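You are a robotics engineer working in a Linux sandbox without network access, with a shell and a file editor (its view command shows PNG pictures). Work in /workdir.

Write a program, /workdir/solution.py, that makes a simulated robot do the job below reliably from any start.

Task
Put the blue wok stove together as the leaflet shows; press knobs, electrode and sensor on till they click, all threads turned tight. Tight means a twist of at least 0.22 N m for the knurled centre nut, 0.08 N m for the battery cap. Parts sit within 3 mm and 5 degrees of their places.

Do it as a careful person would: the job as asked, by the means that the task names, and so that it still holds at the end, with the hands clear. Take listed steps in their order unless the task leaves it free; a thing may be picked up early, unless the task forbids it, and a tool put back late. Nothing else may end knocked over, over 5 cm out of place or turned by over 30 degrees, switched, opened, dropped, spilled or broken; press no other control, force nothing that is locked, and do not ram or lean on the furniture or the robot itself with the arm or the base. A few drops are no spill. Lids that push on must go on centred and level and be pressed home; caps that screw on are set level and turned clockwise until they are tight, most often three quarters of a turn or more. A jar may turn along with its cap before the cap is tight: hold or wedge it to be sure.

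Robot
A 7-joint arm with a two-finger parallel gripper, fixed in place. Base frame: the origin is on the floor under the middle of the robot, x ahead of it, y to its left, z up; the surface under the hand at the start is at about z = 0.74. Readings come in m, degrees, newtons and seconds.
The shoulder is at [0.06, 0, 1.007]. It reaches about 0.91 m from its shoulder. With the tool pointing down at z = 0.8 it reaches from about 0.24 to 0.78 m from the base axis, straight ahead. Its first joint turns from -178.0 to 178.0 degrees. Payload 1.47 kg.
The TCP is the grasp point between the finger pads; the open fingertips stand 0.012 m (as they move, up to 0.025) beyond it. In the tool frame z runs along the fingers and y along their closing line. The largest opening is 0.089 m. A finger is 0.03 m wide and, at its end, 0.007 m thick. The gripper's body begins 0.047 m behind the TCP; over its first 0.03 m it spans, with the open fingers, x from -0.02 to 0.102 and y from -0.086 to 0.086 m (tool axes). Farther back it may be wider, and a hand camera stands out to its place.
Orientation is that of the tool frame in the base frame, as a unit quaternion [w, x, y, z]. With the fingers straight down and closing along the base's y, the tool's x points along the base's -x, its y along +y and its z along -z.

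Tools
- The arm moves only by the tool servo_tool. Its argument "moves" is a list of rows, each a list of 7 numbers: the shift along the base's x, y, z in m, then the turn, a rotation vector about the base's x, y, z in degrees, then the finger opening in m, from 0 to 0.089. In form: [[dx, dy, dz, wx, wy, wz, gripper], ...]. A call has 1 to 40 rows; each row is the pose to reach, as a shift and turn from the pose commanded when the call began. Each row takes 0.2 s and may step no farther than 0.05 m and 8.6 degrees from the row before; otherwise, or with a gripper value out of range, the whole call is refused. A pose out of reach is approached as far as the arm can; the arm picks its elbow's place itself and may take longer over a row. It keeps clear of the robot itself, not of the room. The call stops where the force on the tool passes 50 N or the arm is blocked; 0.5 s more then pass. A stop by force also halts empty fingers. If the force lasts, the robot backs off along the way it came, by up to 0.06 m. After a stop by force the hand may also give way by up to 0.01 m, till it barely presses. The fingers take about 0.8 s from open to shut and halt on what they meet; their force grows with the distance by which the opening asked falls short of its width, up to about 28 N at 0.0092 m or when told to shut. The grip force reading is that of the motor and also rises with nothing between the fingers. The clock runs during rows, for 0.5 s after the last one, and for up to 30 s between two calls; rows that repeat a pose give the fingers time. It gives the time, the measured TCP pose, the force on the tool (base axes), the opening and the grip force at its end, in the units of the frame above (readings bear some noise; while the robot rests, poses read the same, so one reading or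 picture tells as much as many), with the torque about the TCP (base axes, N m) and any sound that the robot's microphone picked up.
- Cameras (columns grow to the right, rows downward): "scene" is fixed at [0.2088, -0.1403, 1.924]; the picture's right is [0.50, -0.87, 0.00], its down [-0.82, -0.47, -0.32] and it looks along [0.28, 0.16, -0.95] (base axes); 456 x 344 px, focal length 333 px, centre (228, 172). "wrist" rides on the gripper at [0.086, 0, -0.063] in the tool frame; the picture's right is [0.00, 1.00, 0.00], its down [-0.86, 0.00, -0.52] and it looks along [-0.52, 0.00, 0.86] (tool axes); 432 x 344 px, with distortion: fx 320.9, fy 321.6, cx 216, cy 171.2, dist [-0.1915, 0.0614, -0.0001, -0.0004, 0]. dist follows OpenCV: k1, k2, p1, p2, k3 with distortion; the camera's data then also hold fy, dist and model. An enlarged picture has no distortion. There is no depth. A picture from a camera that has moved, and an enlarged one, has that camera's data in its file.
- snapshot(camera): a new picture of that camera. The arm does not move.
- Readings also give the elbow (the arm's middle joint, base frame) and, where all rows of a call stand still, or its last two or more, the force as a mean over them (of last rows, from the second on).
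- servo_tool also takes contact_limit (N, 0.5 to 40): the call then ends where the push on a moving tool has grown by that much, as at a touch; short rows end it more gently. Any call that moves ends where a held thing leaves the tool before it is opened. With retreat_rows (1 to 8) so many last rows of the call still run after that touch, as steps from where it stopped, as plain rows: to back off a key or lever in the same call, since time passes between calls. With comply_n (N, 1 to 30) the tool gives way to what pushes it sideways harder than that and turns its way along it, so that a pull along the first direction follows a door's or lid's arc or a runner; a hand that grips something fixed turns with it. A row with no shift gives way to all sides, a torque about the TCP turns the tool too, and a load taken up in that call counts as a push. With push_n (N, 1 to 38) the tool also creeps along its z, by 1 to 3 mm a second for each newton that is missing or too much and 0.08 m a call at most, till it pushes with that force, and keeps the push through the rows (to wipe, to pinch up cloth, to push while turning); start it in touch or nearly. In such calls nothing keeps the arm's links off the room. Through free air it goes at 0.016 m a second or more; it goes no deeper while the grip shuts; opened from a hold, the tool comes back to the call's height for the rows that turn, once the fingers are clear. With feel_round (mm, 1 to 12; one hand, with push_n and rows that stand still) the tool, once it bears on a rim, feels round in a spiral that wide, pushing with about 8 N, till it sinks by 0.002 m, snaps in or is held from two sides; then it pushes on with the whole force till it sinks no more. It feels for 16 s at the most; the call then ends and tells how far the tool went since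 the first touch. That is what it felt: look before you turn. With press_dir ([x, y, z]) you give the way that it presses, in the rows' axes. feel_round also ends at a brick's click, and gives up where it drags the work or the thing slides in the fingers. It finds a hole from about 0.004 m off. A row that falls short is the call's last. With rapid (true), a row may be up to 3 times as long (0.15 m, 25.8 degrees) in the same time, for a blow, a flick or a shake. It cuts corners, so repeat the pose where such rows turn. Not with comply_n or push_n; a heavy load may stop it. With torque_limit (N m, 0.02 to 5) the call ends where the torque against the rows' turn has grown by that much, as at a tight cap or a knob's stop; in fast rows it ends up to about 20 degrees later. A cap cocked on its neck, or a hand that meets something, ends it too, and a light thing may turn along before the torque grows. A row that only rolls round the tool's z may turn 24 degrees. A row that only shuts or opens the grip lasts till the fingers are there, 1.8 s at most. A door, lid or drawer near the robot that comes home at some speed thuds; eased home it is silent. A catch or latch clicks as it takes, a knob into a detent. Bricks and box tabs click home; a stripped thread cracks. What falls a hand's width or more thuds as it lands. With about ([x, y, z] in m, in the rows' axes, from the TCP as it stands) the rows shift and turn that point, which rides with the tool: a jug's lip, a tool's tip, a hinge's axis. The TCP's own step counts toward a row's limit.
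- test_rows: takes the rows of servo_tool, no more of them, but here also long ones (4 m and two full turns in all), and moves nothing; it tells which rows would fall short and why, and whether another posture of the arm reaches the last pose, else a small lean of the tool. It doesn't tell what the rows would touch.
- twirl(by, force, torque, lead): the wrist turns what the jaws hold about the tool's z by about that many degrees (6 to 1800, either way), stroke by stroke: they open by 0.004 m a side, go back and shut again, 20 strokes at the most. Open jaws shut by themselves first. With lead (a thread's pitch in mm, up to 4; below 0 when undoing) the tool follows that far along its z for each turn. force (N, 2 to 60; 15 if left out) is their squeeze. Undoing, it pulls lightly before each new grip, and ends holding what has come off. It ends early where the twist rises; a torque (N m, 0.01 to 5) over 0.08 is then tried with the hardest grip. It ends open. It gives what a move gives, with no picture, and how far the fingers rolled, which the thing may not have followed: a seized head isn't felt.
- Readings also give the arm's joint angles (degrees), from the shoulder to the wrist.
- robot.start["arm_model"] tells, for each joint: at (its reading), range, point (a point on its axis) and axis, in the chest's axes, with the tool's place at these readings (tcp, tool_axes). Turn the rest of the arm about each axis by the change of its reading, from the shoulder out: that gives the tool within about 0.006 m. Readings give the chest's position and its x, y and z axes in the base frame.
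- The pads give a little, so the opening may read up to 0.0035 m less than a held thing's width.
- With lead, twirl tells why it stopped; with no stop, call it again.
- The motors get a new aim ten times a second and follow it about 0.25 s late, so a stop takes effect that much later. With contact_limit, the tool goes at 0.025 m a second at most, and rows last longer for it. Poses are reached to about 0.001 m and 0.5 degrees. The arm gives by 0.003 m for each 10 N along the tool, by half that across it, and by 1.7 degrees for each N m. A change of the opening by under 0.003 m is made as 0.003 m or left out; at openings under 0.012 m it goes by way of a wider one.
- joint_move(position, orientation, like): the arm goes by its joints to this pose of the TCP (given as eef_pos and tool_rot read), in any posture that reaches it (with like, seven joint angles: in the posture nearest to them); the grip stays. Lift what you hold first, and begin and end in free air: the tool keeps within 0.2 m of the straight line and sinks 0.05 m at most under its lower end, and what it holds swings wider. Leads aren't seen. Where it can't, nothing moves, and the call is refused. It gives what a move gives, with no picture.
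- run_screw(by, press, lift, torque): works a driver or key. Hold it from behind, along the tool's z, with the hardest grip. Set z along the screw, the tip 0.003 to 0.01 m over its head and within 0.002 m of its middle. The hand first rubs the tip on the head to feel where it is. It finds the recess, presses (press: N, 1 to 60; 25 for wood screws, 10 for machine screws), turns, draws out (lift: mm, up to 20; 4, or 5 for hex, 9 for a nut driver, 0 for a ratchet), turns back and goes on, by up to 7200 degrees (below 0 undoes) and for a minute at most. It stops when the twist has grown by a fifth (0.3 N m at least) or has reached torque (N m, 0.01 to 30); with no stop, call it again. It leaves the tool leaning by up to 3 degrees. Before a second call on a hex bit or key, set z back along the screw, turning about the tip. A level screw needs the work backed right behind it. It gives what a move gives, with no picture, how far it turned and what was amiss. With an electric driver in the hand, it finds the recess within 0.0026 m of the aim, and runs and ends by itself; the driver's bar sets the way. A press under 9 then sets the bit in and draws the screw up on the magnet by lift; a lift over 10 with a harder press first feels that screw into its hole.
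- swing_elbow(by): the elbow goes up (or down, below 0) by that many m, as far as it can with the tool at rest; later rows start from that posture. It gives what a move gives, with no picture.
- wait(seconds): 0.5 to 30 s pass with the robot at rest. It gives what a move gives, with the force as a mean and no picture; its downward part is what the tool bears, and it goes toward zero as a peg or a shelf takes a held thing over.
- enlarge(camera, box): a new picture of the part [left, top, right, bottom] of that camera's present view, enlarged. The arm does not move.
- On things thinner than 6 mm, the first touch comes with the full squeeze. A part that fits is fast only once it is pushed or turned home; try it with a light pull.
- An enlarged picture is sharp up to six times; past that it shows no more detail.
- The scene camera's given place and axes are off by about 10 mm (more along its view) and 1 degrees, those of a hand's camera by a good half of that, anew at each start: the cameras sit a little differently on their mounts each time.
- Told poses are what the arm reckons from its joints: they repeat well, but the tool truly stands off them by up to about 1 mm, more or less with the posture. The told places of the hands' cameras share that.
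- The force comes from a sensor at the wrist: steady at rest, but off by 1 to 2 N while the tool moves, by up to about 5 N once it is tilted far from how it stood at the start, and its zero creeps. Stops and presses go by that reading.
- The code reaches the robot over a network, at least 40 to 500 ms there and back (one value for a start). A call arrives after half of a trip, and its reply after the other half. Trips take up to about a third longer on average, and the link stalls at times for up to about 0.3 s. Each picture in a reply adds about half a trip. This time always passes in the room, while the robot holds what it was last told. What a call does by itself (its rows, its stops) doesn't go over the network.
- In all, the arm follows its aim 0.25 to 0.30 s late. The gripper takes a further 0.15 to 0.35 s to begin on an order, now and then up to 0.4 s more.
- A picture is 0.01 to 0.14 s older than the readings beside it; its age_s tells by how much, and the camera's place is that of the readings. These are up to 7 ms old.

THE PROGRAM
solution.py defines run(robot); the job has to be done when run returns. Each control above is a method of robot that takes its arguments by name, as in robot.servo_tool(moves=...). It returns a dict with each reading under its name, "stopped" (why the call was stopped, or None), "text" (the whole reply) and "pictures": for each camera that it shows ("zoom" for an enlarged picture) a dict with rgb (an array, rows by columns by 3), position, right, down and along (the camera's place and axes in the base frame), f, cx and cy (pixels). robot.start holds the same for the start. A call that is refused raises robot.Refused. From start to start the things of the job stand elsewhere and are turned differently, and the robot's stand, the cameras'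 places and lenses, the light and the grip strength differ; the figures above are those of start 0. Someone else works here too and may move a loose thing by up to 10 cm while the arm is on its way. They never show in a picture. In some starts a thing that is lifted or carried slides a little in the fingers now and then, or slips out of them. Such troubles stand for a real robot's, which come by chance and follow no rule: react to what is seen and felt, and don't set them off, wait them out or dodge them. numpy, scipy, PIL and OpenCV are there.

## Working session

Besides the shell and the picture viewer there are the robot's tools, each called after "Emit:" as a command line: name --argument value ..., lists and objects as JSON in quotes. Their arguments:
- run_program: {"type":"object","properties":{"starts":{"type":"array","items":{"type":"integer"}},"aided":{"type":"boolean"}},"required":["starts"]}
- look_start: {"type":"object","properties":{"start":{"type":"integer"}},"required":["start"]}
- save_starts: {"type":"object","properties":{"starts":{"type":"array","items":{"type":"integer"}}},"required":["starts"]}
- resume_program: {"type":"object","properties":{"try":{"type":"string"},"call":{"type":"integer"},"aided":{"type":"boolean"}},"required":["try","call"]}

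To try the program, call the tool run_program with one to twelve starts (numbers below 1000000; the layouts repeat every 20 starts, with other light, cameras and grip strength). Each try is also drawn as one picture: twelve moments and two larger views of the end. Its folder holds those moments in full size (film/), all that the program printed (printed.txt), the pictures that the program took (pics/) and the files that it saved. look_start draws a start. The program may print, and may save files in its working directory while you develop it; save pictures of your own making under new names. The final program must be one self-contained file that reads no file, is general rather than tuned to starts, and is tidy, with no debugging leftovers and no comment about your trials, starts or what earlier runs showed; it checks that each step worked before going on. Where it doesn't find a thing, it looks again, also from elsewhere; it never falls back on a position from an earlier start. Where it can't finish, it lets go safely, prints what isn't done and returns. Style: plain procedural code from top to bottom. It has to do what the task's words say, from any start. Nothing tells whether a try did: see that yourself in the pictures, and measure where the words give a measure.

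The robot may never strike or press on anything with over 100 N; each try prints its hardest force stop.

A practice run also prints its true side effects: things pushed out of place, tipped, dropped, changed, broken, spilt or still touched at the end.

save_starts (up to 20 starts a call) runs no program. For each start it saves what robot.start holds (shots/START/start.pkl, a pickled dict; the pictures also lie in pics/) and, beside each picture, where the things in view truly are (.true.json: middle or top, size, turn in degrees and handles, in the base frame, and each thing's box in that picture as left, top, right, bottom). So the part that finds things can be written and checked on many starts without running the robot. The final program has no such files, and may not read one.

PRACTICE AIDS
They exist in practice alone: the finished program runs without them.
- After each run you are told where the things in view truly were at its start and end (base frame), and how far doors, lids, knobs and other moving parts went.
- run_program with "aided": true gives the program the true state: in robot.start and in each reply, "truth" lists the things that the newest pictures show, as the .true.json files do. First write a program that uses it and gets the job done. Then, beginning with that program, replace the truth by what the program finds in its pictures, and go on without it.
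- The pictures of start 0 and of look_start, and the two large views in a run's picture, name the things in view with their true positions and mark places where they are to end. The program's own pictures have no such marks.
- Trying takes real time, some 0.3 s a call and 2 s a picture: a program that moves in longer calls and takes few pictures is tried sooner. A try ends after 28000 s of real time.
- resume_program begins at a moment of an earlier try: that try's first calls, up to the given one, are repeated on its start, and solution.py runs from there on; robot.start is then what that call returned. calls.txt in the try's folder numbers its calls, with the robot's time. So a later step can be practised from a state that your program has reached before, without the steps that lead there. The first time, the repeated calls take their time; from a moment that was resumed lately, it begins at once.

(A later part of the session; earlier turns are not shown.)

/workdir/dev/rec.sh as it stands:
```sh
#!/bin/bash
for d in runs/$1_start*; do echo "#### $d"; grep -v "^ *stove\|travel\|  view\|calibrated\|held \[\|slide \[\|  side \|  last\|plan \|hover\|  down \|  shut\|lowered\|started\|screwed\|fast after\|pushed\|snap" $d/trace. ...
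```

Emit:
run_program --starts '[152,3,0,19,14,6]' --aided true

```text
start 152: the program ran to its end; ended at 1207 s after 629 calls; force stops 0; side effects: none; picture: runs/039_start152/film.png
truly, at the start (base frame, m): wok stove body middle [0.508, 0.027, 0.792], turned -89.0 degrees; drip pan middle [0.363, 0.259, 0.749], turned -87.0 degrees; air collar middle [0.54, 0.225, 0.749], turned 48.0 degrees; burner body middle [0.558, -0.182, 0.754], turned -87.0 degrees; large flame ring middle [0.39, 0.473, 0.753], turned 147.0 degrees; small flame ring middle [0.627, 0.22, 0.75], turned -74.0 degrees; burner cap middle [0.47, -0.322, 0.748], turned -100.0 degrees; wind shield middle [0.697, 0.439, 0.77], turned 46.0 degrees; igniter battery middle [0.427, -0.134, 0.765], turned 163.0 degrees; pan support middle [0.619, -0.301, 0.803], turned -8.0 degrees; pan support middle [0.614, -0.337, 0.803], turned -8.0 degrees; pan support middle [0.609, -0.373, 0.803], turned -8.0 degrees; pan support middle [0.604, -0.408, 0.803], turned -8.0 degrees; knurled centre nut middle [0.423, -0.181, 0.75], turned -116.0 degrees; battery cap middle [0.353, -0.452, 0.757], turned 154.0 degrees; valve knob middle [0.361, -0.167, 0.751], turned -87.0 degrees
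truly, at the end (base frame, m): wok stove body middle [0.508, 0.027, 0.792], turned -89.0 degrees; drip pan middle [0.535, 0.026, 0.795], turned -110.0 degrees; burner body middle [0.534, 0.027, 0.821], turned -66.0 degrees; large flame ring middle [0.39, 0.473, 0.753], turned 147.0 degrees; small flame ring middle [0.627, 0.22, 0.75], turned -74.0 degrees; burner cap middle [0.47, -0.322, 0.748], turned -100.0 degrees; wind shield middle [0.697, 0.439, 0.77], turned 46.0 degrees; pan support middle [0.619, -0.301, 0.803], turned -8.0 degrees; pan support middle [0.614, -0.337, 0.803], turned -8.0 degrees; pan support middle [0.609, -0.373, 0.803], turned -8.0 degrees; pan support middle [0.604, -0.408, 0.803], turned -8.0 degrees; knurled centre nut middle [0.534, 0.027, 0.845], turned -160.0 degrees; spark electrode middle [0.383, -0.28, 0.776], turned -92.0 degrees; flame sensor middle [0.381, -0.33, 0.776], turned -92.0 degrees; battery cap middle [0.382, -0.062, 0.821], turned -102.0 degrees; valve knob middle [0.377, 0.109, 0.797], turned -10.0 degrees

start 3: the program ran to its end; ended at 1375 s after 698 calls; force stops 0; side effects: none; picture: runs/039_start3/film.png
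truly, at the start (base frame, m): wok stove body middle [0.524, 0.022, 0.792], turned -91.0 degrees; drip pan middle [0.426, 0.228, 0.749], turned -90.0 degrees; air collar middle [0.536, 0.182, 0.749], turned -29.0 degrees; burner body middle [0.602, -0.19, 0.754], turned -79.0 degrees; large flame ring middle [0.399, 0.415, 0.753], turned 73.0 degrees; small flame ring middle [0.745, 0.196, 0.75], turned -65.0 degrees; burner cap middle [0.793, -0.224, 0.748], turned 2.0 degrees; wind shield middle [0.635, 0.384, 0.77], turned 161.0 degrees; igniter battery middle [0.743, -0.274, 0.765], turned -174.0 degrees; pan support middle [0.618, -0.294, 0.803], turned -2.0 degrees; pan support middle [0.617, -0.33, 0.803], turned -2.0 degrees; pan support middle [0.616, -0.366, 0.803], turned -2.0 degrees; pan support middle [0.614, -0.402, 0.803], turned -2.0 degrees; knurled centre nut middle [0.367, -0.155, 0.75], turned 8.0 degrees; battery cap middle [0.554, -0.524, 0.757], turned 15.0 degrees; valve knob middle [0.376, -0.215, 0.751], turned -8.0 degrees
truly, at the end (base frame, m): wok stove body middle [0.524, 0.022, 0.792], turned -91.0 degrees; drip pan middle [0.55, 0.022, 0.795], turned -106.0 degrees; burner body middle [0.55, 0.021, 0.821], turned -64.0 degrees; large flame ring middle [0.399, 0.415, 0.753], turned 73.0 degrees; small flame ring middle [0.745, 0.196, 0.75], turned -65.0 degrees; burner cap middle [0.793, -0.224, 0.748], turned 2.0 degrees; wind shield middle [0.635, 0.384, 0.77], turned 161.0 degrees; pan support middle [0.618, -0.294, 0.803], turned -2.0 degrees; pan support middle [0.617, -0.33, 0.803], turned -2.0 degrees; pan support middle [0.616, -0.366, 0.803], turned -2.0 degrees; pan support middle [0.614, -0.402, 0.803], turned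 -2.0 degrees; spark electrode middle [0.488, -0.28, 0.776], turned -99.0 degrees; flame sensor middle [0.48, -0.33, 0.776], turned -99.0 degrees; battery cap middle [0.394, -0.061, 0.821], turned 107.0 degrees; valve knob middle [0.396, 0.054, 0.797], turned 118.0 degrees; valve knob middle [0.405, -0.348, 0.751], turned -62.0 degrees

start 0: the program ran to its end; ended at 294 s after 174 calls; force stops 0; side effects: none; picture: runs/039_start0/film.png
truly, at the start (base frame, m): wok stove body middle [0.534, 0.03, 0.792], turned -90.0 degrees; drip pan middle [0.425, 0.277, 0.749], turned -9.0 degrees; air collar middle [0.546, 0.216, 0.749], turned -117.0 degrees; burner body middle [0.652, -0.185, 0.754], turned -91.0 degrees; large flame ring middle [0.417, 0.441, 0.753], turned 102.0 degrees; small flame ring middle [0.668, 0.218, 0.75], turned -83.0 degrees; burner cap middle [0.45, -0.138, 0.748], turned 16.0 degrees; wind shield middle [0.689, 0.395, 0.77], turned 23.0 degrees; igniter battery middle [0.553, -0.138, 0.765], turned -33.0 degrees; pan support middle [0.644, -0.34, 0.803], turned -15.0 degrees; pan support middle [0.635, -0.375, 0.803], turned -15.0 degrees; pan support middle [0.625, -0.409, 0.803], turned -15.0 degrees; pan support middle [0.616, -0.444, 0.803], turned -15.0 degrees; knurled centre nut middle [0.543, -0.247, 0.75], turned -177.0 degrees; battery cap middle [0.523, -0.339, 0.757], turned 107.0 degrees; valve knob middle [0.346, -0.223, 0.751], turned 158.0 degrees
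truly, at the end (base frame, m): wok stove body middle [0.534, 0.03, 0.792], turned -90.0 degrees; drip pan middle [0.56, 0.03, 0.795], turned -29.0 degrees; air collar middle [0.578, 0.268, 0.754], turned 25.0 degrees; burner body middle [0.652, -0.185, 0.754], turned -91.0 degrees; large flame ring middle [0.417, 0.441, 0.753], turned 102.0 degrees; small flame ring middle [0.733, 0.146, 0.75], turned -78.0 degrees; burner cap middle [0.45, -0.138, 0.748], turned 16.0 degrees; wind shield middle [0.689, 0.395, 0.77], turned 23.0 degrees; pan support middle [0.644, -0.34, 0.803], turned -15.0 degrees; pan support middle [0.635, -0.375, 0.803], turned -15.0 degrees; pan support middle [0.625, -0.409, 0.803], turned -15.0 degrees; pan support middle [0.616, -0.444, 0.803], turned -15.0 degrees; knurled centre nut middle [0.543, -0.247, 0.75], turned -177.0 degrees; battery cap middle [0.523, -0.339, 0.757], turned 107.0 degrees; valve knob middle [0.346, -0.223, 0.751], turned 158.0 degrees; valve knob middle [0.452, -0.453, 0.751], turned 56.0 degrees

start 19: the program ran to its end; ended at 1167 s after 668 calls; force stops 0; side effects: none; picture: runs/039_start19/film.png
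truly, at the start (base frame, m): wok stove body middle [0.493, 0.095, 0.792], turned 86.0 degrees; drip pan middle [0.423, 0.366, 0.749], turned -19.0 degrees; air collar middle [0.563, 0.306, 0.749], turned -118.0 degrees; burner body middle [0.681, -0.162, 0.754], turned -99.0 degrees; large flame ring middle [0.402, 0.561, 0.753], turned -146.0 degrees; small flame ring middle [0.671, 0.27, 0.75], turned 97.0 degrees; burner cap middle [0.563, -0.091, 0.748], turned 79.0 degrees; wind shield middle [0.651, 0.481, 0.77], turned -168.0 degrees; igniter battery middle [0.74, -0.354, 0.765], turned 161.0 degrees; pan support middle [0.625, -0.262, 0.803], turned -2.0 degrees; pan support middle [0.623, -0.298, 0.803], turned -2.0 degrees; pan support middle [0.622, -0.334, 0.803], turned -2.0 degrees; pan support middle [0.621, -0.37, 0.803], turned -2.0 degrees; knurled centre nut middle [0.426, -0.075, 0.75], turned 138.0 degrees; battery cap middle [0.623, -0.47, 0.757], turned 0.0 degrees; valve knob middle [0.493, -0.131, 0.751], turned 132.0 degrees
truly, at the end (base frame, m): wok stove body middle [0.493, 0.095, 0.792], turned 86.0 degrees; drip pan middle [0.467, 0.096, 0.795], turned -47.0 degrees; burner body middle [0.466, 0.097, 0.821], turned -73.0 degrees; large flame ring middle [0.402, 0.561, 0.753], turned -146.0 degrees; small flame ring middle [0.671, 0.27, 0.75], turned 97.0 degrees; burner cap middle [0.563, -0.091, 0.748], turned 79.0 degrees; wind shield middle [0.651, 0.481, 0.77], turned -168.0 degrees; pan support middle [0.625, -0.262, 0.803], turned -2.0 degrees; pan support middle [0.623, -0.298, 0.803], turned -2.0 degrees; pan support middle [0.622, -0.334, 0.803], turned -2.0 degrees; pan support middle [0.621, -0.37, 0.803], turned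 -2.0 degrees; knurled centre nut middle [0.467, 0.097, 0.845], turned 85.0 degrees; spark electrode middle [0.379, -0.213, 0.776], turned -91.0 degrees; flame sensor middle [0.378, -0.263, 0.776], turned -91.0 degrees; battery cap middle [0.628, 0.172, 0.821], turned 115.0 degrees; valve knob middle [0.616, 0.001, 0.797], turned 162.0 degrees

start 14: the program ran to its end; ended at 1152 s after 644 calls; force stops 0; side effects: none; picture: runs/039_start14/film.png
truly, at the start (base frame, m): wok stove body middle [0.484, 0.23, 0.792], turned -90.0 degrees; drip pan middle [0.357, 0.447, 0.749], turned -84.0 degrees; air collar middle [0.693, 0.309, 0.749], turned -2.0 degrees; burner body middle [0.546, 0.016, 0.754], turned -105.0 degrees; large flame ring middle [0.379, 0.605, 0.753], turned 177.0 degrees; small flame ring middle [0.493, 0.465, 0.75], turned -82.0 degrees; burner cap middle [0.388, 0.037, 0.748], turned -168.0 degrees; wind shield middle [0.693, 0.61, 0.77], turned 174.0 degrees; igniter battery middle [0.688, 0.117, 0.765], turned 48.0 degrees; pan support middle [0.67, -0.109, 0.803], turned 7.0 degrees; pan support middle [0.674, -0.145, 0.803], turned 7.0 degrees; pan support middle [0.678, -0.18, 0.803], turned 7.0 degrees; pan support middle [0.682, -0.216, 0.803], turned 7.0 degrees; knurled centre nut middle [0.689, 0.182, 0.75], turned -16.0 degrees; spark electrode middle [0.412, -0.045, 0.776], turned -82.0 degrees; flame sensor middle [0.419, -0.094, 0.776], turned -82.0 degrees
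truly, at the end (base frame, m): wok stove body middle [0.484, 0.23, 0.792], turned -90.0 degrees; drip pan middle [0.51, 0.23, 0.795], turned -114.0 degrees; burner body middle [0.51, 0.23, 0.821], turned -81.0 degrees; large flame ring middle [0.379, 0.605, 0.753], turned 177.0 degrees; small flame ring middle [0.493, 0.465, 0.75], turned -82.0 degrees; burner cap middle [0.388, 0.037, 0.748], turned -168.0 degrees; wind shield middle [0.693, 0.61, 0.77], turned 174.0 degrees; pan support middle [0.67, -0.109, 0.803], turned 7.0 degrees; pan support middle [0.674, -0.145, 0.803], turned 7.0 degrees; pan support middle [0.678, -0.18, 0.803], turned 7.0 degrees; pan support middle [0.682, -0.216, 0.803], turned 7.0 degrees; knurled centre nut middle [0.51, 0.23, 0.845], turned 152.0 degrees; spark electrode middle [0.412, -0.045, 0.776], turned -82.0 degrees; flame sensor middle [0.419, -0.094, 0.776], turned -82.0 degrees; battery cap middle [0.355, 0.144, 0.821], turned 59.0 degrees; valve knob middle [0.355, 0.315, 0.797], turned 112.0 degrees

start 6: the program ran to its end; ended at 1503 s after 780 calls; force stops 0; side effects: none; picture: runs/039_start6/film.png
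truly, at the start (base frame, m): wok stove body middle [0.465, -0.284, 0.792], turned -141.0 degrees; drip pan middle [0.521, 0.002, 0.749], turned -132.0 degrees; air collar middle [0.61, -0.078, 0.749], turned -127.0 degrees; burner body middle [0.317, -0.482, 0.754], turned -145.0 degrees; large flame ring middle [0.681, 0.116, 0.753], turned -153.0 degrees; small flame ring middle [0.633, -0.174, 0.75], turned -101.0 degrees; burner cap middle [0.284, -0.154, 0.748], turned -130.0 degrees; wind shield middle [0.819, -0.096, 0.77], turned -114.0 degrees; igniter battery middle [0.285, -0.342, 0.765], turned 122.0 degrees; pan support middle [0.284, -0.612, 0.803], turned -60.0 degrees; pan support middle [0.253, -0.63, 0.803], turned -60.0 degrees; pan support middle [0.222, -0.648, 0.803], turned -60.0 degrees; pan support middle [0.191, -0.666, 0.803], turned -60.0 degrees; knurled centre nut middle [0.227, -0.21, 0.75], turned -130.0 degrees; battery cap middle [0.017, -0.406, 0.757], turned -175.0 degrees; valve knob middle [0.186, -0.529, 0.751], turned 107.0 degrees
truly, at the end (base frame, m): wok stove body middle [0.465, -0.284, 0.792], turned -141.0 degrees; drip pan middle [0.48, -0.304, 0.795], turned -168.0 degrees; burner body middle [0.481, -0.305, 0.821], turned -122.0 degrees; large flame ring middle [0.699, 0.027, 0.753], turned -153.0 degrees; small flame ring middle [0.633, -0.174, 0.75], turned -101.0 degrees; burner cap middle [0.284, -0.154, 0.748], turned -130.0 degrees; wind shield middle [0.819, -0.096, 0.77], turned -114.0 degrees; pan support middle [0.284, -0.612, 0.803], turned -60.0 degrees; pan support middle [0.253, -0.63, 0.803], turned -60.0 degrees; pan support middle [0.222, -0.648, 0.803], turned -60.0 degrees; pan support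 middle [0.191, -0.666, 0.803], turned -60.0 degrees; knurled centre nut middle [0.481, -0.304, 0.845], turned 87.0 degrees; spark electrode middle [0.167, -0.399, 0.776], turned -141.0 degrees; flame sensor middle [0.129, -0.431, 0.776], turned -141.0 degrees; battery cap middle [0.317, -0.237, 0.821], turned -47.0 degrees; valve knob middle [0.407, -0.165, 0.797], turned -147.0 degrees
```

```bash
cd /workdir && N=11 dev/rec.sh 039 2>&1 | cut -c1-220 | head -120
```

```text
#### runs/039_start0
 ended [-0.29 0.15 0. ] 0.5 0.69 
== collar 109.4
 LOST collar [580.91 257.46 755. ] [([578., 268., 14.]), 'tilt', 90)]
 MOVED small ring 0.0
 found small ring [([732.55, 145.44, 0. ]), 0.79)]
 found collar []
 toppled? collar [578.14 267.39] -62 0.34 0.35
 found collar []
 toppled? collar [578.84 267.55] 114 0.31 0.35
 found collar []
 toppled? collar [577. 267.38] -67 0.32 0.35
 found collar []
#### runs/039_start14
 ended [-0.57 0.15 -0. ] 0.5 0.75 
== collar 90.5
 NOT LAID inf
 LOST collar [693.8 308.19 740. ] [([693., 309., 9.]), 'tilt', 0)]
 found collar [([693.78, 307.98, 0. ]), 0.81)]
 ended [-0.98 -0.18 -0. ] 0.7 0.49 
 ended [ 0.25 -0.27 0. ] 0.6 0.66 
== nut 174.5
 NOT LAID inf
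 LOST nut [689.89 182.09 740. ] [([689., 182., 10.]), 'tilt', 0)]
 found nut [([690.03, 182.39, 0. ]), 0.79)]
 ended [0.19 0.11 0. ] 0.1 0.47 
== knob 1 460.6
 LOST knob 1 [636.09 11.28 756.7 ] []
 found knob 1 [([632.97, -3.45, 0. ]), 0.43), ([632.97, -3.45, 0. ]), 0.43)]
 toppled? knob 1 [633.99 0.99] -101 0.36 0.25
 STAND UP (90, array([580.88, 0. ]), 15, 3.2) -102
 STAND UP (0, array([540., 0.]), 51, 2.5) -180
 LOST knob 1 [540. 0. 743.5] []
 found knob 1 [([539.76, 0.92, 0. ]), 0.84)]
== knob 2 642.9
 LOST knob 2 [600.11 3.31 756.7 ] []
 found knob 2 [([603.95, 18.58, 0. ]), 0.43), ([603.95, 18.58, 0. ]), 0.43)]
 toppled? knob 2 [603.09 14.13] 68 0.42 0.25
 STAND UP (90, array([580.88, 0. ]), 30, 3.3) 68
 STAND UP (0, array([540., 0.]), 51, 2.5) -180
 LOST knob 2 [540. 0. 743.5] [([355., 315., 57.]), 'tilt', 0), ([539., 1., 11.]), 'tilt', 0)]
 found knob 2 [([539.28, 0.48, 0. ]), 0.84)]
== battery 825.9
 ended [-0.7 -0.08 -0. ] 1.1 0.57 
== battery cap 855.9
 LOST battery cap [ 515.79 -260.86 754.8 ] []
 found battery cap []
 toppled? battery cap [ 526.2 -245.35] 55 0.52 0.35
 toppled? battery cap [ 256.81 -109.43] 91 0.44 0.52
 STAND UP (90, array([587., 0.]), 30, 3.2) 85
 STAND UP (0, array([540., 0.]), 51, 2.5) -180
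 LOST battery cap [540. 0. 743.5] [([539., 0., 17.]), 'tilt', 0)]
 found battery cap [([539.32, -0.54, 0. ]), 0.47), ([539.32, -0.54, 0. ]), 0.47)]
 toppled? battery cap [ 237.44 -214.32] -90 0.36 0.66
 ended [-0.08 -0.07 -0. ] 0.3 0.33 
#### runs/039_start152
 ended [ 0.28 -0.85 0. ] 0.3 0.71 
== collar 98.1
 LOST collar [404.4 282.21 755. ] [([413., 278., 14.]), 'tilt', 90)]
 found collar []
 toppled? collar [414.23 278.49] -18 0.44 0.35
 STAND UP (90, array([427.2, 275.4]), 30, 3.4) -57
 STAND UP (0, array([420., 270.]), 51, 2.5) -180
 LOST collar [420. 270. 743.5] [([418., 273., 9.]), 'tilt', 0)]
 found collar [([419.19, 272.63, 0. ]), 0.87)]
 toppled? collar [502.42 646.34] 177 0.48 0.82
 ended [-0.9 -0.33 -0. ] 0.8 0.46 
 stopped: stopped in row 6: the held thing left the tool; the commanded pose is now the measured one [-0.3 -0.6 0. ]
 LOST burner [ 558.86 -182.31 765.7 ] [([ 558., -182., 14.]), 'tilt', 0)]
 found burner [([ 558.49, -182.13, 0. ]), 0.87)]
 ended [-0.21 0.02 -0. ] 0.7 0.71 
== nut 342.2
 LOST nut [528.78 288. 758.27] [([519., 282., 16.]), 'tilt', 90)]
 found nut []
 toppled? nut [520.2 282.04] -149 0.31 0.25
 STAND UP (0, array([420., 270.]), 51, 2.5) 179
 LOST nut [420. 270. 743.5] [([419., 269., 10.]), 'tilt', 0)]
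 found nut [([419.94, 269.43, 0. ]), 0.88)]
 ended [ 0.25 0.19 -0. ] 0.2 0.41 
== knob 1 719.9
 LOST knob 1 [ 361.43 -166.42 740. ] [([ 298., -241., 11.]), 'tilt', 0)]
 NOT LAID 3.007118099937794
 found knob 1 [([ 298.2 , -240.27, 0. ]), 0.84)]
== knob 2 785.7
 LOST knob 2 [392.2 287.15 755.66] []
 found knob 2 [([381.68, 276.74, 0. ]), 0.47), ([381.68, 276.74, 0. ]), 0.47)]
 toppled? knob 2 [384.13 279.72] -138 0.41 0.25
 STAND UP (0, array([405., 285.]), 51, 2.5) -179
 LOST knob 2 [405. 285. 743.5] [([377., 109., 57.]), 'tilt', 0)]
 found knob 2 [([405.06, 284.21, 0. ]), 0.88)]
== battery 919.4
 ended [-0.1 -0.12 -0. ] 0.5 0.65 
== battery cap 952.1
 LOST battery cap [422.8 287.01 755.15] [([409., 275., 14.]), 'tilt', 90)]
 found battery cap []
 toppled? battery cap [410.1 274.99] -143 0.58 0.35
 toppled? battery cap [255.38 245.81] 90 0.31 0.58
 STAND UP (0, array([420., 270.]), 51, 2.5) 179
 LOST battery cap [420. 270. 743.5] [([419., 269., 17.]), 'tilt', 0)]
 found battery cap [([419.62, 269.73, 0. ]), 0.64), ([419.62, 269.73, 0. ]), 0.64)]
 toppled? battery cap [255.06 -23.37] -90 0.42 0.69
 ended [ 0.03 0.13 -0. ] 0.1 0.48 
END 1207.2 cpu 97
#### runs/039_start19
 ended [-0.28 -0.33 0. ] 0.3 0.68 
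== collar 86.6
 NOT ARRIVED [ 15.02 -2.24 -59.81 -1.54 -0.01 5.83] [39.3, 73.8, -51.8, 27.7, -116.0, -87.4, 93.1]
 EASE DOWN 27.7
 LOST collar [529.87 363.01 755.24] [([532., 353., 14.]), 'tilt', 90)]
 found collar []
 toppled? collar [531.19 352.59] 105 0.5 0.35
 STAND UP (90, array([411.5 , 336.22]), 30, 3.3) 69
 STAND UP (0, array([405., 330.]), 51, 2.5) -180
 LOST collar [405. 330. 743.5] [([404., 332., 9.]), 'tilt', 180)]
 found collar [([402.7 , 331.57, 0. ]), 0.89)]
 ended [-0.89 -0.49 -0. ] 0.8 0.43 
 ended [-0.87 0.11 -0. ] 0.7 0.73 
== nut 283.1
 LOST nut [483.39 422.17 755.03] [([477., 414., 16.]), 'tilt', 90)]
 found nut []
```

```bash
cd /workdir && cat tmp/exp9.py && ls runs | tail -8 && wc -l src/*.py
```

```text
def run(robot):
    import traceback
    try:
        start_up(robot); look_over_table()
        rng = np.random.default_rng(int(abs(state.things['stove'].frame[0, 3]) * 100))
        for name in ['pan', 'collar', 'burner', 'nut', 'knob 1', 'knob 2', 'battery', 'battery cap']:
            trace('==', name, state.reply['clock'])
            if kind_of(name) in TOPPLING and name != 'battery':
                spec, thing = spec_of(name), state.things[name]
                cloud = cloud_without(name)
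                ways = []
                for spot in free_spots(name)[::6]:
                    top = bearing(spot[:3, 3]) + 180 + rng.uniform(-15, 15)
                    seat = pose((*spot[:2, 3], 0), top) @ ways_to_lie(name)[0]
                    for lean in (51, 57):
                        put = hand_on_table(name, seat, 0, lean)
                        for yaw in range(0, 360, 10):
                            pick = raised(thing.frame @ pose(yaw=yaw) @ inverse(seat) @ put, 3.5)
                            if abs(wrist_roll(pick) - 180) < 60:
                                ways.append((awkwardness(pick, pick_opening(spec), 45, cloud) + awkwardness(put, pick_opening(spec), 45, cloud), pick, seat, put))
                c, pick, seat, put = min(ways, key=lambda w: w[0])
                if np.isfinite(c) and grasp(name, pick) and comes_free(35, 15) and still_held(name):
                    carry(name, put, 6); move(raised(put, 0.5), 2, contact_limit=5)
                    state.things[name].frame = state.hand @ state.in_hand
                    let_go(name); 
                    if name in ('collar', 'knob 1') or rng.uniform() < 0.3:
                        frame = state.things[name].frame = seat
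                        remember(name, seat)
                        a = rng.choice([-1, 1]) * rng.uniform(40, 130)
                        m = apply(seat, thing.form.middle) * [1, 1, 0]
                        s2 = pose(m, a) @ pose(-m) @ seat
                        pk = hand_on_table(name, seat, 0, 15)
                        transfer(name, s2, pk, s2 @ inverse(seat) @ pk)
                else: trace('  NOT LAID', c)
                if name in state.things: lose_sight_of(name)
            if not any(fit_part(name) for _ in range(5)): trace('FAILED', name); state.things.pop(name, None); continue
            state.fitted.append(name)
        withdraw()
    except Stop as e: trace('STOP', e)
    except Exception: trace(traceback.format_exc())
    trace('END', state.reply['clock'], 'cpu', round(time.process_time()))
    pickle.dump(_LOG, open('log.pkl', 'wb'))
038_start3
038_start8
039_start0
039_start14
039_start152
039_start19
039_start3
039_start6
   58 src/dbg.py
   86 src/p0_head.py
  229 src/p1_shapes.py
  387 src/p2_vision.py
  267 src/p3_motion.py
  372 src/p4_survey.py
  733 src/p5_job.py
 2132 total
```

```bash
cd /workdir && tail -12 runs/039_start0/printed.txt | cut -c1-250; for s in 3 6 19; do echo "## $s"; grep -E "FAILED|STOP|END|Traceback" runs/039_start$s/printed.txt | cut -c1-200; done; grep -n "FOUND_LYING" src/*.py
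```

```text
## 3
## 6
## 19
src/p4_survey.py:9:FOUND_LYING = {"nut": 0.25, "knob": 0.25, "support": 0.5}
src/p4_survey.py:183:    form, best = SHAPES[f"lying {kind_of(name)}"], FOUND_LYING.get(kind_of(name), FOUND)
```

```bash
cd /workdir && cat src/p4_survey.py
```

```text
# ---------------------------------------------------------------------------------------------
# Finding the things, and how the camera sits on the hand
# ---------------------------------------------------------------------------------------------

# The agreement from which a thing counts as found. Knurled parts show less well on their sides,
# and many dark strips look a little like a fallen support.
FOUND = 0.35
FOUND_LYING = {"nut": 0.25, "knob": 0.25, "support": 0.5}
ALL_ROUND = np.arange(0, 360, 8)
ON_TABLE = pose((0, 0, TABLE))
LOOSE_KINDS = ["shield", "pan", "burner", "large ring", "small ring", "knob", "nut", "collar",
               "battery", "burner cap", "battery cap"]
COPIES = {"knob": 3, "support": 4}


def names_of(kind):
    return [f"{kind} {n + 1}" for n in range(COPIES[kind])] if kind in COPIES else [kind]


def kind_of(name):
    return name.rstrip(" 0123456789")


def is_flat(name):
    return kind_of(name) == "support"


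def has_toppled(frame):
    return tilt(frame) > 45


def remember(name, frame):
    kind = kind_of(name)
    form = SHAPES[f"lying {kind}" if kind in TOPPLING and has_toppled(frame) else kind]
    state.things[name] = SimpleNamespace(form=form, frame=frame)


def neighbours(name, frame):
    """The other known things that may hide some of a thing at a pose."""
    radius = SHAPES[kind_of(name)].radius
    return [(thing.form, thing.frame) for key, thing in state.things.items()
            if key not in (name, "leaflet")
            and length((thing.frame - frame)[:2, 3]) < thing.form.radius + radius + 110]


def from_above(place, distance=580):
    """Four pictures of the table round a place, or none if the arm cannot get there."""
    angle = bearing(place)
    if not swing(viewpoint([*place[:2], TABLE], distance, angle + 180, 31.2)):
        return []
    return quarter_pictures()


def table_bearing():
    """The direction of the blue things in the scene camera's picture."""
    picture = state.robot.snapshot(camera="scene")["pictures"]["scene"]
    shot = new_shot(picture, np.eye(4), wood_tint([picture]))
    places = grid(spread(900, 8), spread(900, 8), [TABLE])
    places = places[np.abs(length(places[:, :2] - SHOULDER[:2]) - 525) < 275]
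    places = places[in_picture(shot, project(shot, places))]
    blue = places[sample(shot.paints[BLUE], project(shot, places)[:, None])[:, 0] > 128]
    return float(np.median([bearing(place) for place in blue])) if len(blue) else 0.0


def survey(middle, turns=(-54, -18, 18, 54), radius=520):
    """Sets of pictures from a row of places over the table."""
    views = [from_above(SHOULDER + radius * towards(middle + angle)) for angle in turns]
    return [view for view in views if view]


def stove_in(shots, guess):
    """The stove's pose as one view shows it, free to lean and rise, and its agreement."""
    form = SHAPES["stove"]
    frame, _ = settle(form, guess, shots, (), 24, 3, spread(21, 3))
    frame = fit(form, frame, shots, (10, 10, 15, 1, 1, 2), reaches=(12, 8, 4))
    return frame, float(agreement(form, frame, shots)[0])


def find_stove(views):
    """The stove's rough pose in a survey, or None."""
    form = SHAPES["stove"]
    shots = [shot for view in views for shot in view]
    for guess in likely_poses(form, ON_TABLE, ALL_ROUND, shots, 3, SHOULDER, 850):
        view = min(views, key=lambda view: length((view[0].camera - guess)[:2, 3]))
        frame, score = stove_in(view, guess)
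        trace('stove', vec(frame), score)  #DBG
        if score > 0.45:
            return pose((*frame[:2, 3], TABLE), heading(frame[:3, 0]))
    return None


def calibrate(views, guess):
    """Find how the camera sits on the hand from views of the stove; gives the stove's pose."""
    form = SHAPES["stove"]
    corners = grid((-150, 100), (-100, 100), [55])
    seen = []
    for view in views:
        if visible_share(view, form, guess) > 0.7:
            frame, score = stove_in(view, guess)
            trace('  view', vec(frame), score)  #DBG
            if score > 0.45:
                seen.append((view, apply(inverse(view[0].camera) @ frame, corners)))
    if len(seen) < 3:
        return None

    def misfits(change):
        stove = apply(guess @ step([*change[:2], 0, 0, 0, change[2]]), corners)
        gaps = [apply(view[0].told @ step(change[3:]), points) - stove for view, points in seen]
        return np.r_[np.ravel(gaps), change[3:] / [4, 4, 8, 0.7, 0.7, 0.7]]

    change = least_squares(misfits, np.zeros(9), loss="soft_l1").x
    shots = [shot for view, _ in seen for shot in view]
    for shot in shots:
        shot.camera = shot.told @ step(change[3:])
    frame = fit(form, guess @ step([*change[:2], 0, 0, 0, change[2]]), shots, (5, 5, 0, 0, 0, 2),
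                reaches=(6, 4, 3, 2), camera_freedom=(5, 5, 9, 1, 1, 1))
    state.calibration = inverse(shots[0].told) @ shots[0].camera
    for view in views:
        for shot in view:
            shot.camera = shot.told @ state.calibration
    trace('calibrated', change[3:], vec(state.calibration), vec(frame), agreement(form, frame, shots))  #DBG
    return frame if agreement(form, frame, shots)[0] > 0.5 else None


def visible_share(shots, form, frame):
    points = apply(frame, form.hull[some(len(form.hull), 200)])
    return np.any([visible(shot, points, ()) for shot in shots], 0).mean()


def views_round(stove):
    """Sets of close pictures of the stove from four sides."""
    middle = apply(stove, [-35, 0, 50])
    views = []
    for roll in (45, 135, 225, 315):
        if swing(viewpoint(middle, 310, bearing(middle) + roll, 0)):
            views.append([ready(picture) for picture in quarter_pictures()])
    return views


def unoccupied(name, frame):
    """Whether no other known thing stands where a thing is thought to be.

    A support fills too little of its box for this to tell.
    """
    form = SHAPES[kind_of(name)]
    cloud = cloud_without(name)
    cloud = apply(inverse(frame), cloud[cloud[:, 2] < TABLE + 60])
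    within = np.abs(cloud - form.middle) < 0.325 * np.ptp(form.hull, axis=0)
    return is_flat(name) or not within[:, np.abs(frame[2, :3]) < 0.7].all(1).any()


def standing_poses(name, shots):
    """The poses, best first, at which pictures show a thing standing on the table."""
    kind = kind_of(name)
    form = SHAPES[kind]
    yaws = {"rack": ALL_ROUND, "holder": ALL_ROUND[ALL_ROUND < 180]}.get(kind, [0])
    count, half, spacing = (8, 8, 2) if form.radius < 50 else (5, 12 if len(yaws) > 1 else 24, 3)
    guesses = likely_poses(form, ON_TABLE, yaws, shots, count, SHOULDER, 950)
    if state.last_seen is not None:
        guesses = likely_poses(form, ON_TABLE, yaws, shots, 4, state.last_seen, 140) + guesses
    found = []
    for guess in guesses:
        if unoccupied(name, guess):
            frame, score = settle(form, guess, shots, neighbours(name, guess), half, spacing,
                                  (0,) if len(yaws) == 1 else (-6, -3, 0, 3, 6))
            if score > FOUND and unoccupied(name, frame):
                found.append((score, frame))
                if score > 0.65:
                    break
    trace('  found', name, [(vec(frame)[[0, 1, 5]], round(score, 2)) for score, frame in found])  #DBG
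    return [frame for _, frame in sorted(found, key=lambda item: -item[0])]


def ways_to_lie(name):
    """The poses of a part that lies on the table with its top towards x."""
    height, rolls = (3, (90, -90)) if is_flat(name) else (SHAPES[kind_of(name)].radius, [0])
    return [pose((0, 0, TABLE + height), axes=turn([0, 90, 0])) @ pose(yaw=roll) for roll in rolls]


def find_toppled(name, shots):
    """See whether pictures show a part on its side better than standing."""
    form, best = SHAPES[f"lying {kind_of(name)}"], FOUND_LYING.get(kind_of(name), FOUND)
    if name in state.things:
        thing = state.things[name]
        others = neighbours(name, thing.frame)
        best = max(best, settle(thing.form, thing.frame, [look_at(name)], others, 3, 1)[1])
    guesses = [guess for rest in ways_to_lie(name)
               for guess in likely_poses(form, rest, ALL_ROUND, shots, 4, SHOULDER, 850)]
    for guess in guesses:
        if unoccupied(name, guess):
            shot = look(apply(guess, form.hull), 10)
            others = neighbours(name, guess)
            frame, score = settle(form, guess, [shot], others, 10, 1, range(0, 360, 5))
            keep(shot, name + ' toppled', [(form, frame)])  #DBG
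            trace('  toppled?', name, apply(frame, form.middle)[:2], round(heading(frame[:3, 2])), round(score, 2), round(best, 2))  #DBG
            if score > best and unoccupied(name, frame):
                best = score
                remember(name, frame)


def open_rack_places():
    """The places in the rack at which no known support stands."""
    rack = state.things.get("rack")
    known = [thing.frame for name, thing in state.things.items() if is_flat(name)]
    return [place for place in RACK_PLACES
            if rack and all(length((rack.frame @ place - other)[:2, 3]) > 15 for other in known)]


def find_supports(shots, names):
    """Find the supports that are in the rack; the first ones also tell which way round it is."""
    rack, form, places = state.things["rack"], SHAPES["support"], open_rack_places()
    frames = [rack.frame, rack.frame @ pose((-44, 0, 0), 180)]
    ways = []
    for frame in frames if len(places) == len(RACK_PLACES) else frames[:1]:
        found = []
        for place in places:
            others = [(rack.form, frame)]
            others += [(form, frame @ other) for other in RACK_PLACES if other is not place]
            found.append(settle(form, frame @ place, shots, others, 4, 1.3, (-1.5, 1.5)))
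        ways.append((frame, sorted(found, key=lambda item: -item[1])[:len(names)]))
    rack.frame, found = max(ways, key=lambda way: sum(score for _, score in way[1]))
    found.sort(key=lambda item: length(item[0][:2, 3] - SHOULDER[:2]))
    for name, (frame, score) in zip(names, found):
        trace('  found', name, vec(frame)[[0, 1, 5]], round(score, 2))  #DBG
        if score > 0.25:
            remember(name, frame)


def find_probes(shots, names):
    """Find the holes of the holder in which the electrode and the sensor stand."""
    holder = state.things["holder"]
    others = [(holder.form, holder.frame)]
    for name in names:
        found = [settle(SHAPES[name], holder.frame @ place, shots, others, 3, 1)
                 for place in HOLDER_PLACES]
        frame, score = max(found, key=lambda item: item[1])
        trace('  found', name, vec(frame)[[0, 1, 5]], round(score, 2))  #DBG
        if score > 0.3:
            remember(name, frame)


def find_leaflet(shots):
    stove = state.things["stove"].frame[:3, 3]
    form, behind = SHAPES["leaflet"], stove + 270 * towards(bearing(stove))
    for guess in likely_leaflet_poses(shots, bearing(stove) + spread(48, 3), behind, 260):
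        frame = fit(form, guess, shots, (20, 20, 0, 0, 0, 5), reaches=(20, 12, 6, 3))
        if agreement(form, frame, shots)[0] > 0.5:
            remember("leaflet", frame)
            trace('  found leaflet', vec(frame)[[0, 1, 5]])  #DBG
            return


def missing(kind=None):
    """The things, or those of one kind, whose places are not known."""
    return [name for name in ["leaflet", "rack", "holder", *PLACES]
            if name not in state.things and kind in (None, kind_of(name))]


def find_stand(name, kinds, find_contents, shots):
    """Find the rack or the holder, which is known by its contents, and find those."""
    wanted = sum((missing(kind) for kind in kinds), [])
    if name in state.things and wanted:
        find_contents(shots, wanted)
    elif name not in state.things:
        for frame in standing_poses(name, shots):
            remember(name, frame)
            find_contents(shots, wanted)
            if not wanted or any(content in state.things for content in wanted):
                break
            del state.things[name]


def find_things(shots):
    """Search pictures for the things whose places are not known."""
    if missing("leaflet"):
        find_leaflet(shots)
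    find_stand("rack", ["support"], find_supports, shots)
    find_stand("holder", SOCKETS, find_probes, shots)
    for kind in LOOSE_KINDS:
        for name in missing(kind):
            for frame in standing_poses(name, shots)[:1]:
                remember(name, frame)


SURVEYS = (((-54, -18, 18, 54), 520), ((-72, -36, 0, 36, 72), 450), ((-45, -10, 25, 60), 570))


def look_over_table():
    """Find the stove, calibrate the camera on it, then find the rest; tells if there is a stove."""
    move(raised(state.hand, max(0, TABLE + 380 - state.hand[2, 3])))
    state.middle = table_bearing()
    views = []
    for turns, radius in SURVEYS:
        pictures = survey(state.middle, turns, radius)
        if not views:
            state.wood = wood_tint(sum(pictures, []))
        views += [[ready(picture) for picture in view] for view in pictures]
        if "stove" not in state.things:
            stove = find_stove(views)
            if stove is not None:
                stove = calibrate(views + views_round(stove), stove)
            if stove is None:
                continue
            remember("stove", stove)
        find_things(sum(views, []))
        if not missing():
            break
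    state.first_places = np.float32([thing.frame[:2, 3] for thing in state.things.values()])
    return "stove" in state.things


def forget_what_has_moved(shots):
    """Forget the loose things that pictures should show where they were, but do not."""
    for name, thing in list(state.things.items()):
        loose = name not in ("stove", "leaflet", *state.fitted)
        if loose and visible_share(shots, thing.form, thing.frame) > 0.8:
            _, score = settle(thing.form, thing.frame, shots, neighbours(name, thing.frame), 3, 1)
            if score < 0.25:
                trace('  MOVED', name, round(score, 2))  #DBG
                del state.things[name]


def shots_over(place):
    """Pictures from high over a place, or from as near to that as the arm gets."""
    radius = np.clip(length(place[:2] - SHOULDER[:2]), 380, 600)
    pictures = from_above(SHOULDER + radius * towards(bearing(place)), 520)
    return [ready(picture) for picture in pictures]


def locate(name):
    """See to it that a part's place is known: look where it was last, then everywhere."""
    if name in state.things:
        return True
    state.asked = WIDE_OPEN
    rise_clear()
    places = [] if state.last_seen is None else [state.last_seen]
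    places += [SHOULDER + radius * towards(state.middle + angle)
               for turns, radius in SURVEYS[:2] for angle in turns]
    for place in places:
        shots = shots_over(place)
        if shots:
            forget_what_has_moved(shots)
            find_things(shots)
            if kind_of(name) in TOPPLING or (is_flat(name) and name not in state.things):
                find_toppled(name, shots)
        if name in state.things:
            return True
    return False


def find_stove_again():
    """Find the stove where it may have been moved to; the parts that are on it have gone along."""
    stove = state.things["stove"]
    state.asked = WIDE_OPEN
    rise_clear()
    shots = shots_over(stove.frame[:3, 3])
    if not shots:
        return False
    guesses = likely_poses(stove.form, ON_TABLE, ALL_ROUND, shots, 3, stove.frame[:3, 3], 220)
    found = []
    for guess in [stove.frame, *guesses]:
        parts = [(state.things[name].form, guess @ PLACES[name]) for name in state.fitted]
        found.append(settle(stove.form, guess, shots, parts, 15, 1.5, spread(6, 1.5)))
    frame, score = max(found, key=lambda item: item[1])
    trace('  STOVE AGAIN', frame is not None and vec(inverse(stove.frame) @ frame)[[0, 1, 5]], score)  #DBG
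    if score > FOUND:
        change = frame @ inverse(stove.frame)
        for thing in [stove] + [state.things[name] for name in state.fitted]:
            thing.frame = change @ thing.frame
        state.stove_in_doubt = False
    return not state.stove_in_doubt
```

```bash
cd /workdir && cat dev/rec.sh; ls runs/039_start0 | head; for s in 0 3 6 14 19 152; do echo "## $s"; grep -hE "FAILED|STOP|END|Traceback" runs/039_start$s/*.txt | cut -c1-160 | head -6; done
```

```text
#!/bin/bash
for d in runs/$1_start*; do echo "#### $d"; grep -v "^ *stove\|travel\|  view\|calibrated\|held \[\|slide \[\|  side \|  last\|plan \|hover\|  down \|  shut\|lowered\|started\|screwed\|fast after\|pushed\|snap" $d/trace.txt | awk '/^== /{f=1} f' | awk '!/toppled\?/ || ($(NF-1)>0.3)' | sed 's/TRUE.*//; s/(array//g; s/  */ /g' | cut -c1-${W:-125} | uniq | awk -v n=${N:-14} '/^==/{c=0} c++<n' | grep -v "^== \(pan\|burner [0-9]\|large\)"; done
calls.txt
film
film.png
log.pkl
pics
pictures.pkl
printed.txt
replies.txt
solution.py
trace.txt
## 0
STOP collar
END 284.6 cpu 87
## 3
END 1375.2 cpu 99
## 6
END 1502.8 cpu 132
## 14
END 1152.3 cpu 95
## 19
END 1166.8 cpu 97
## 152
END 1207.2 cpu 97
```

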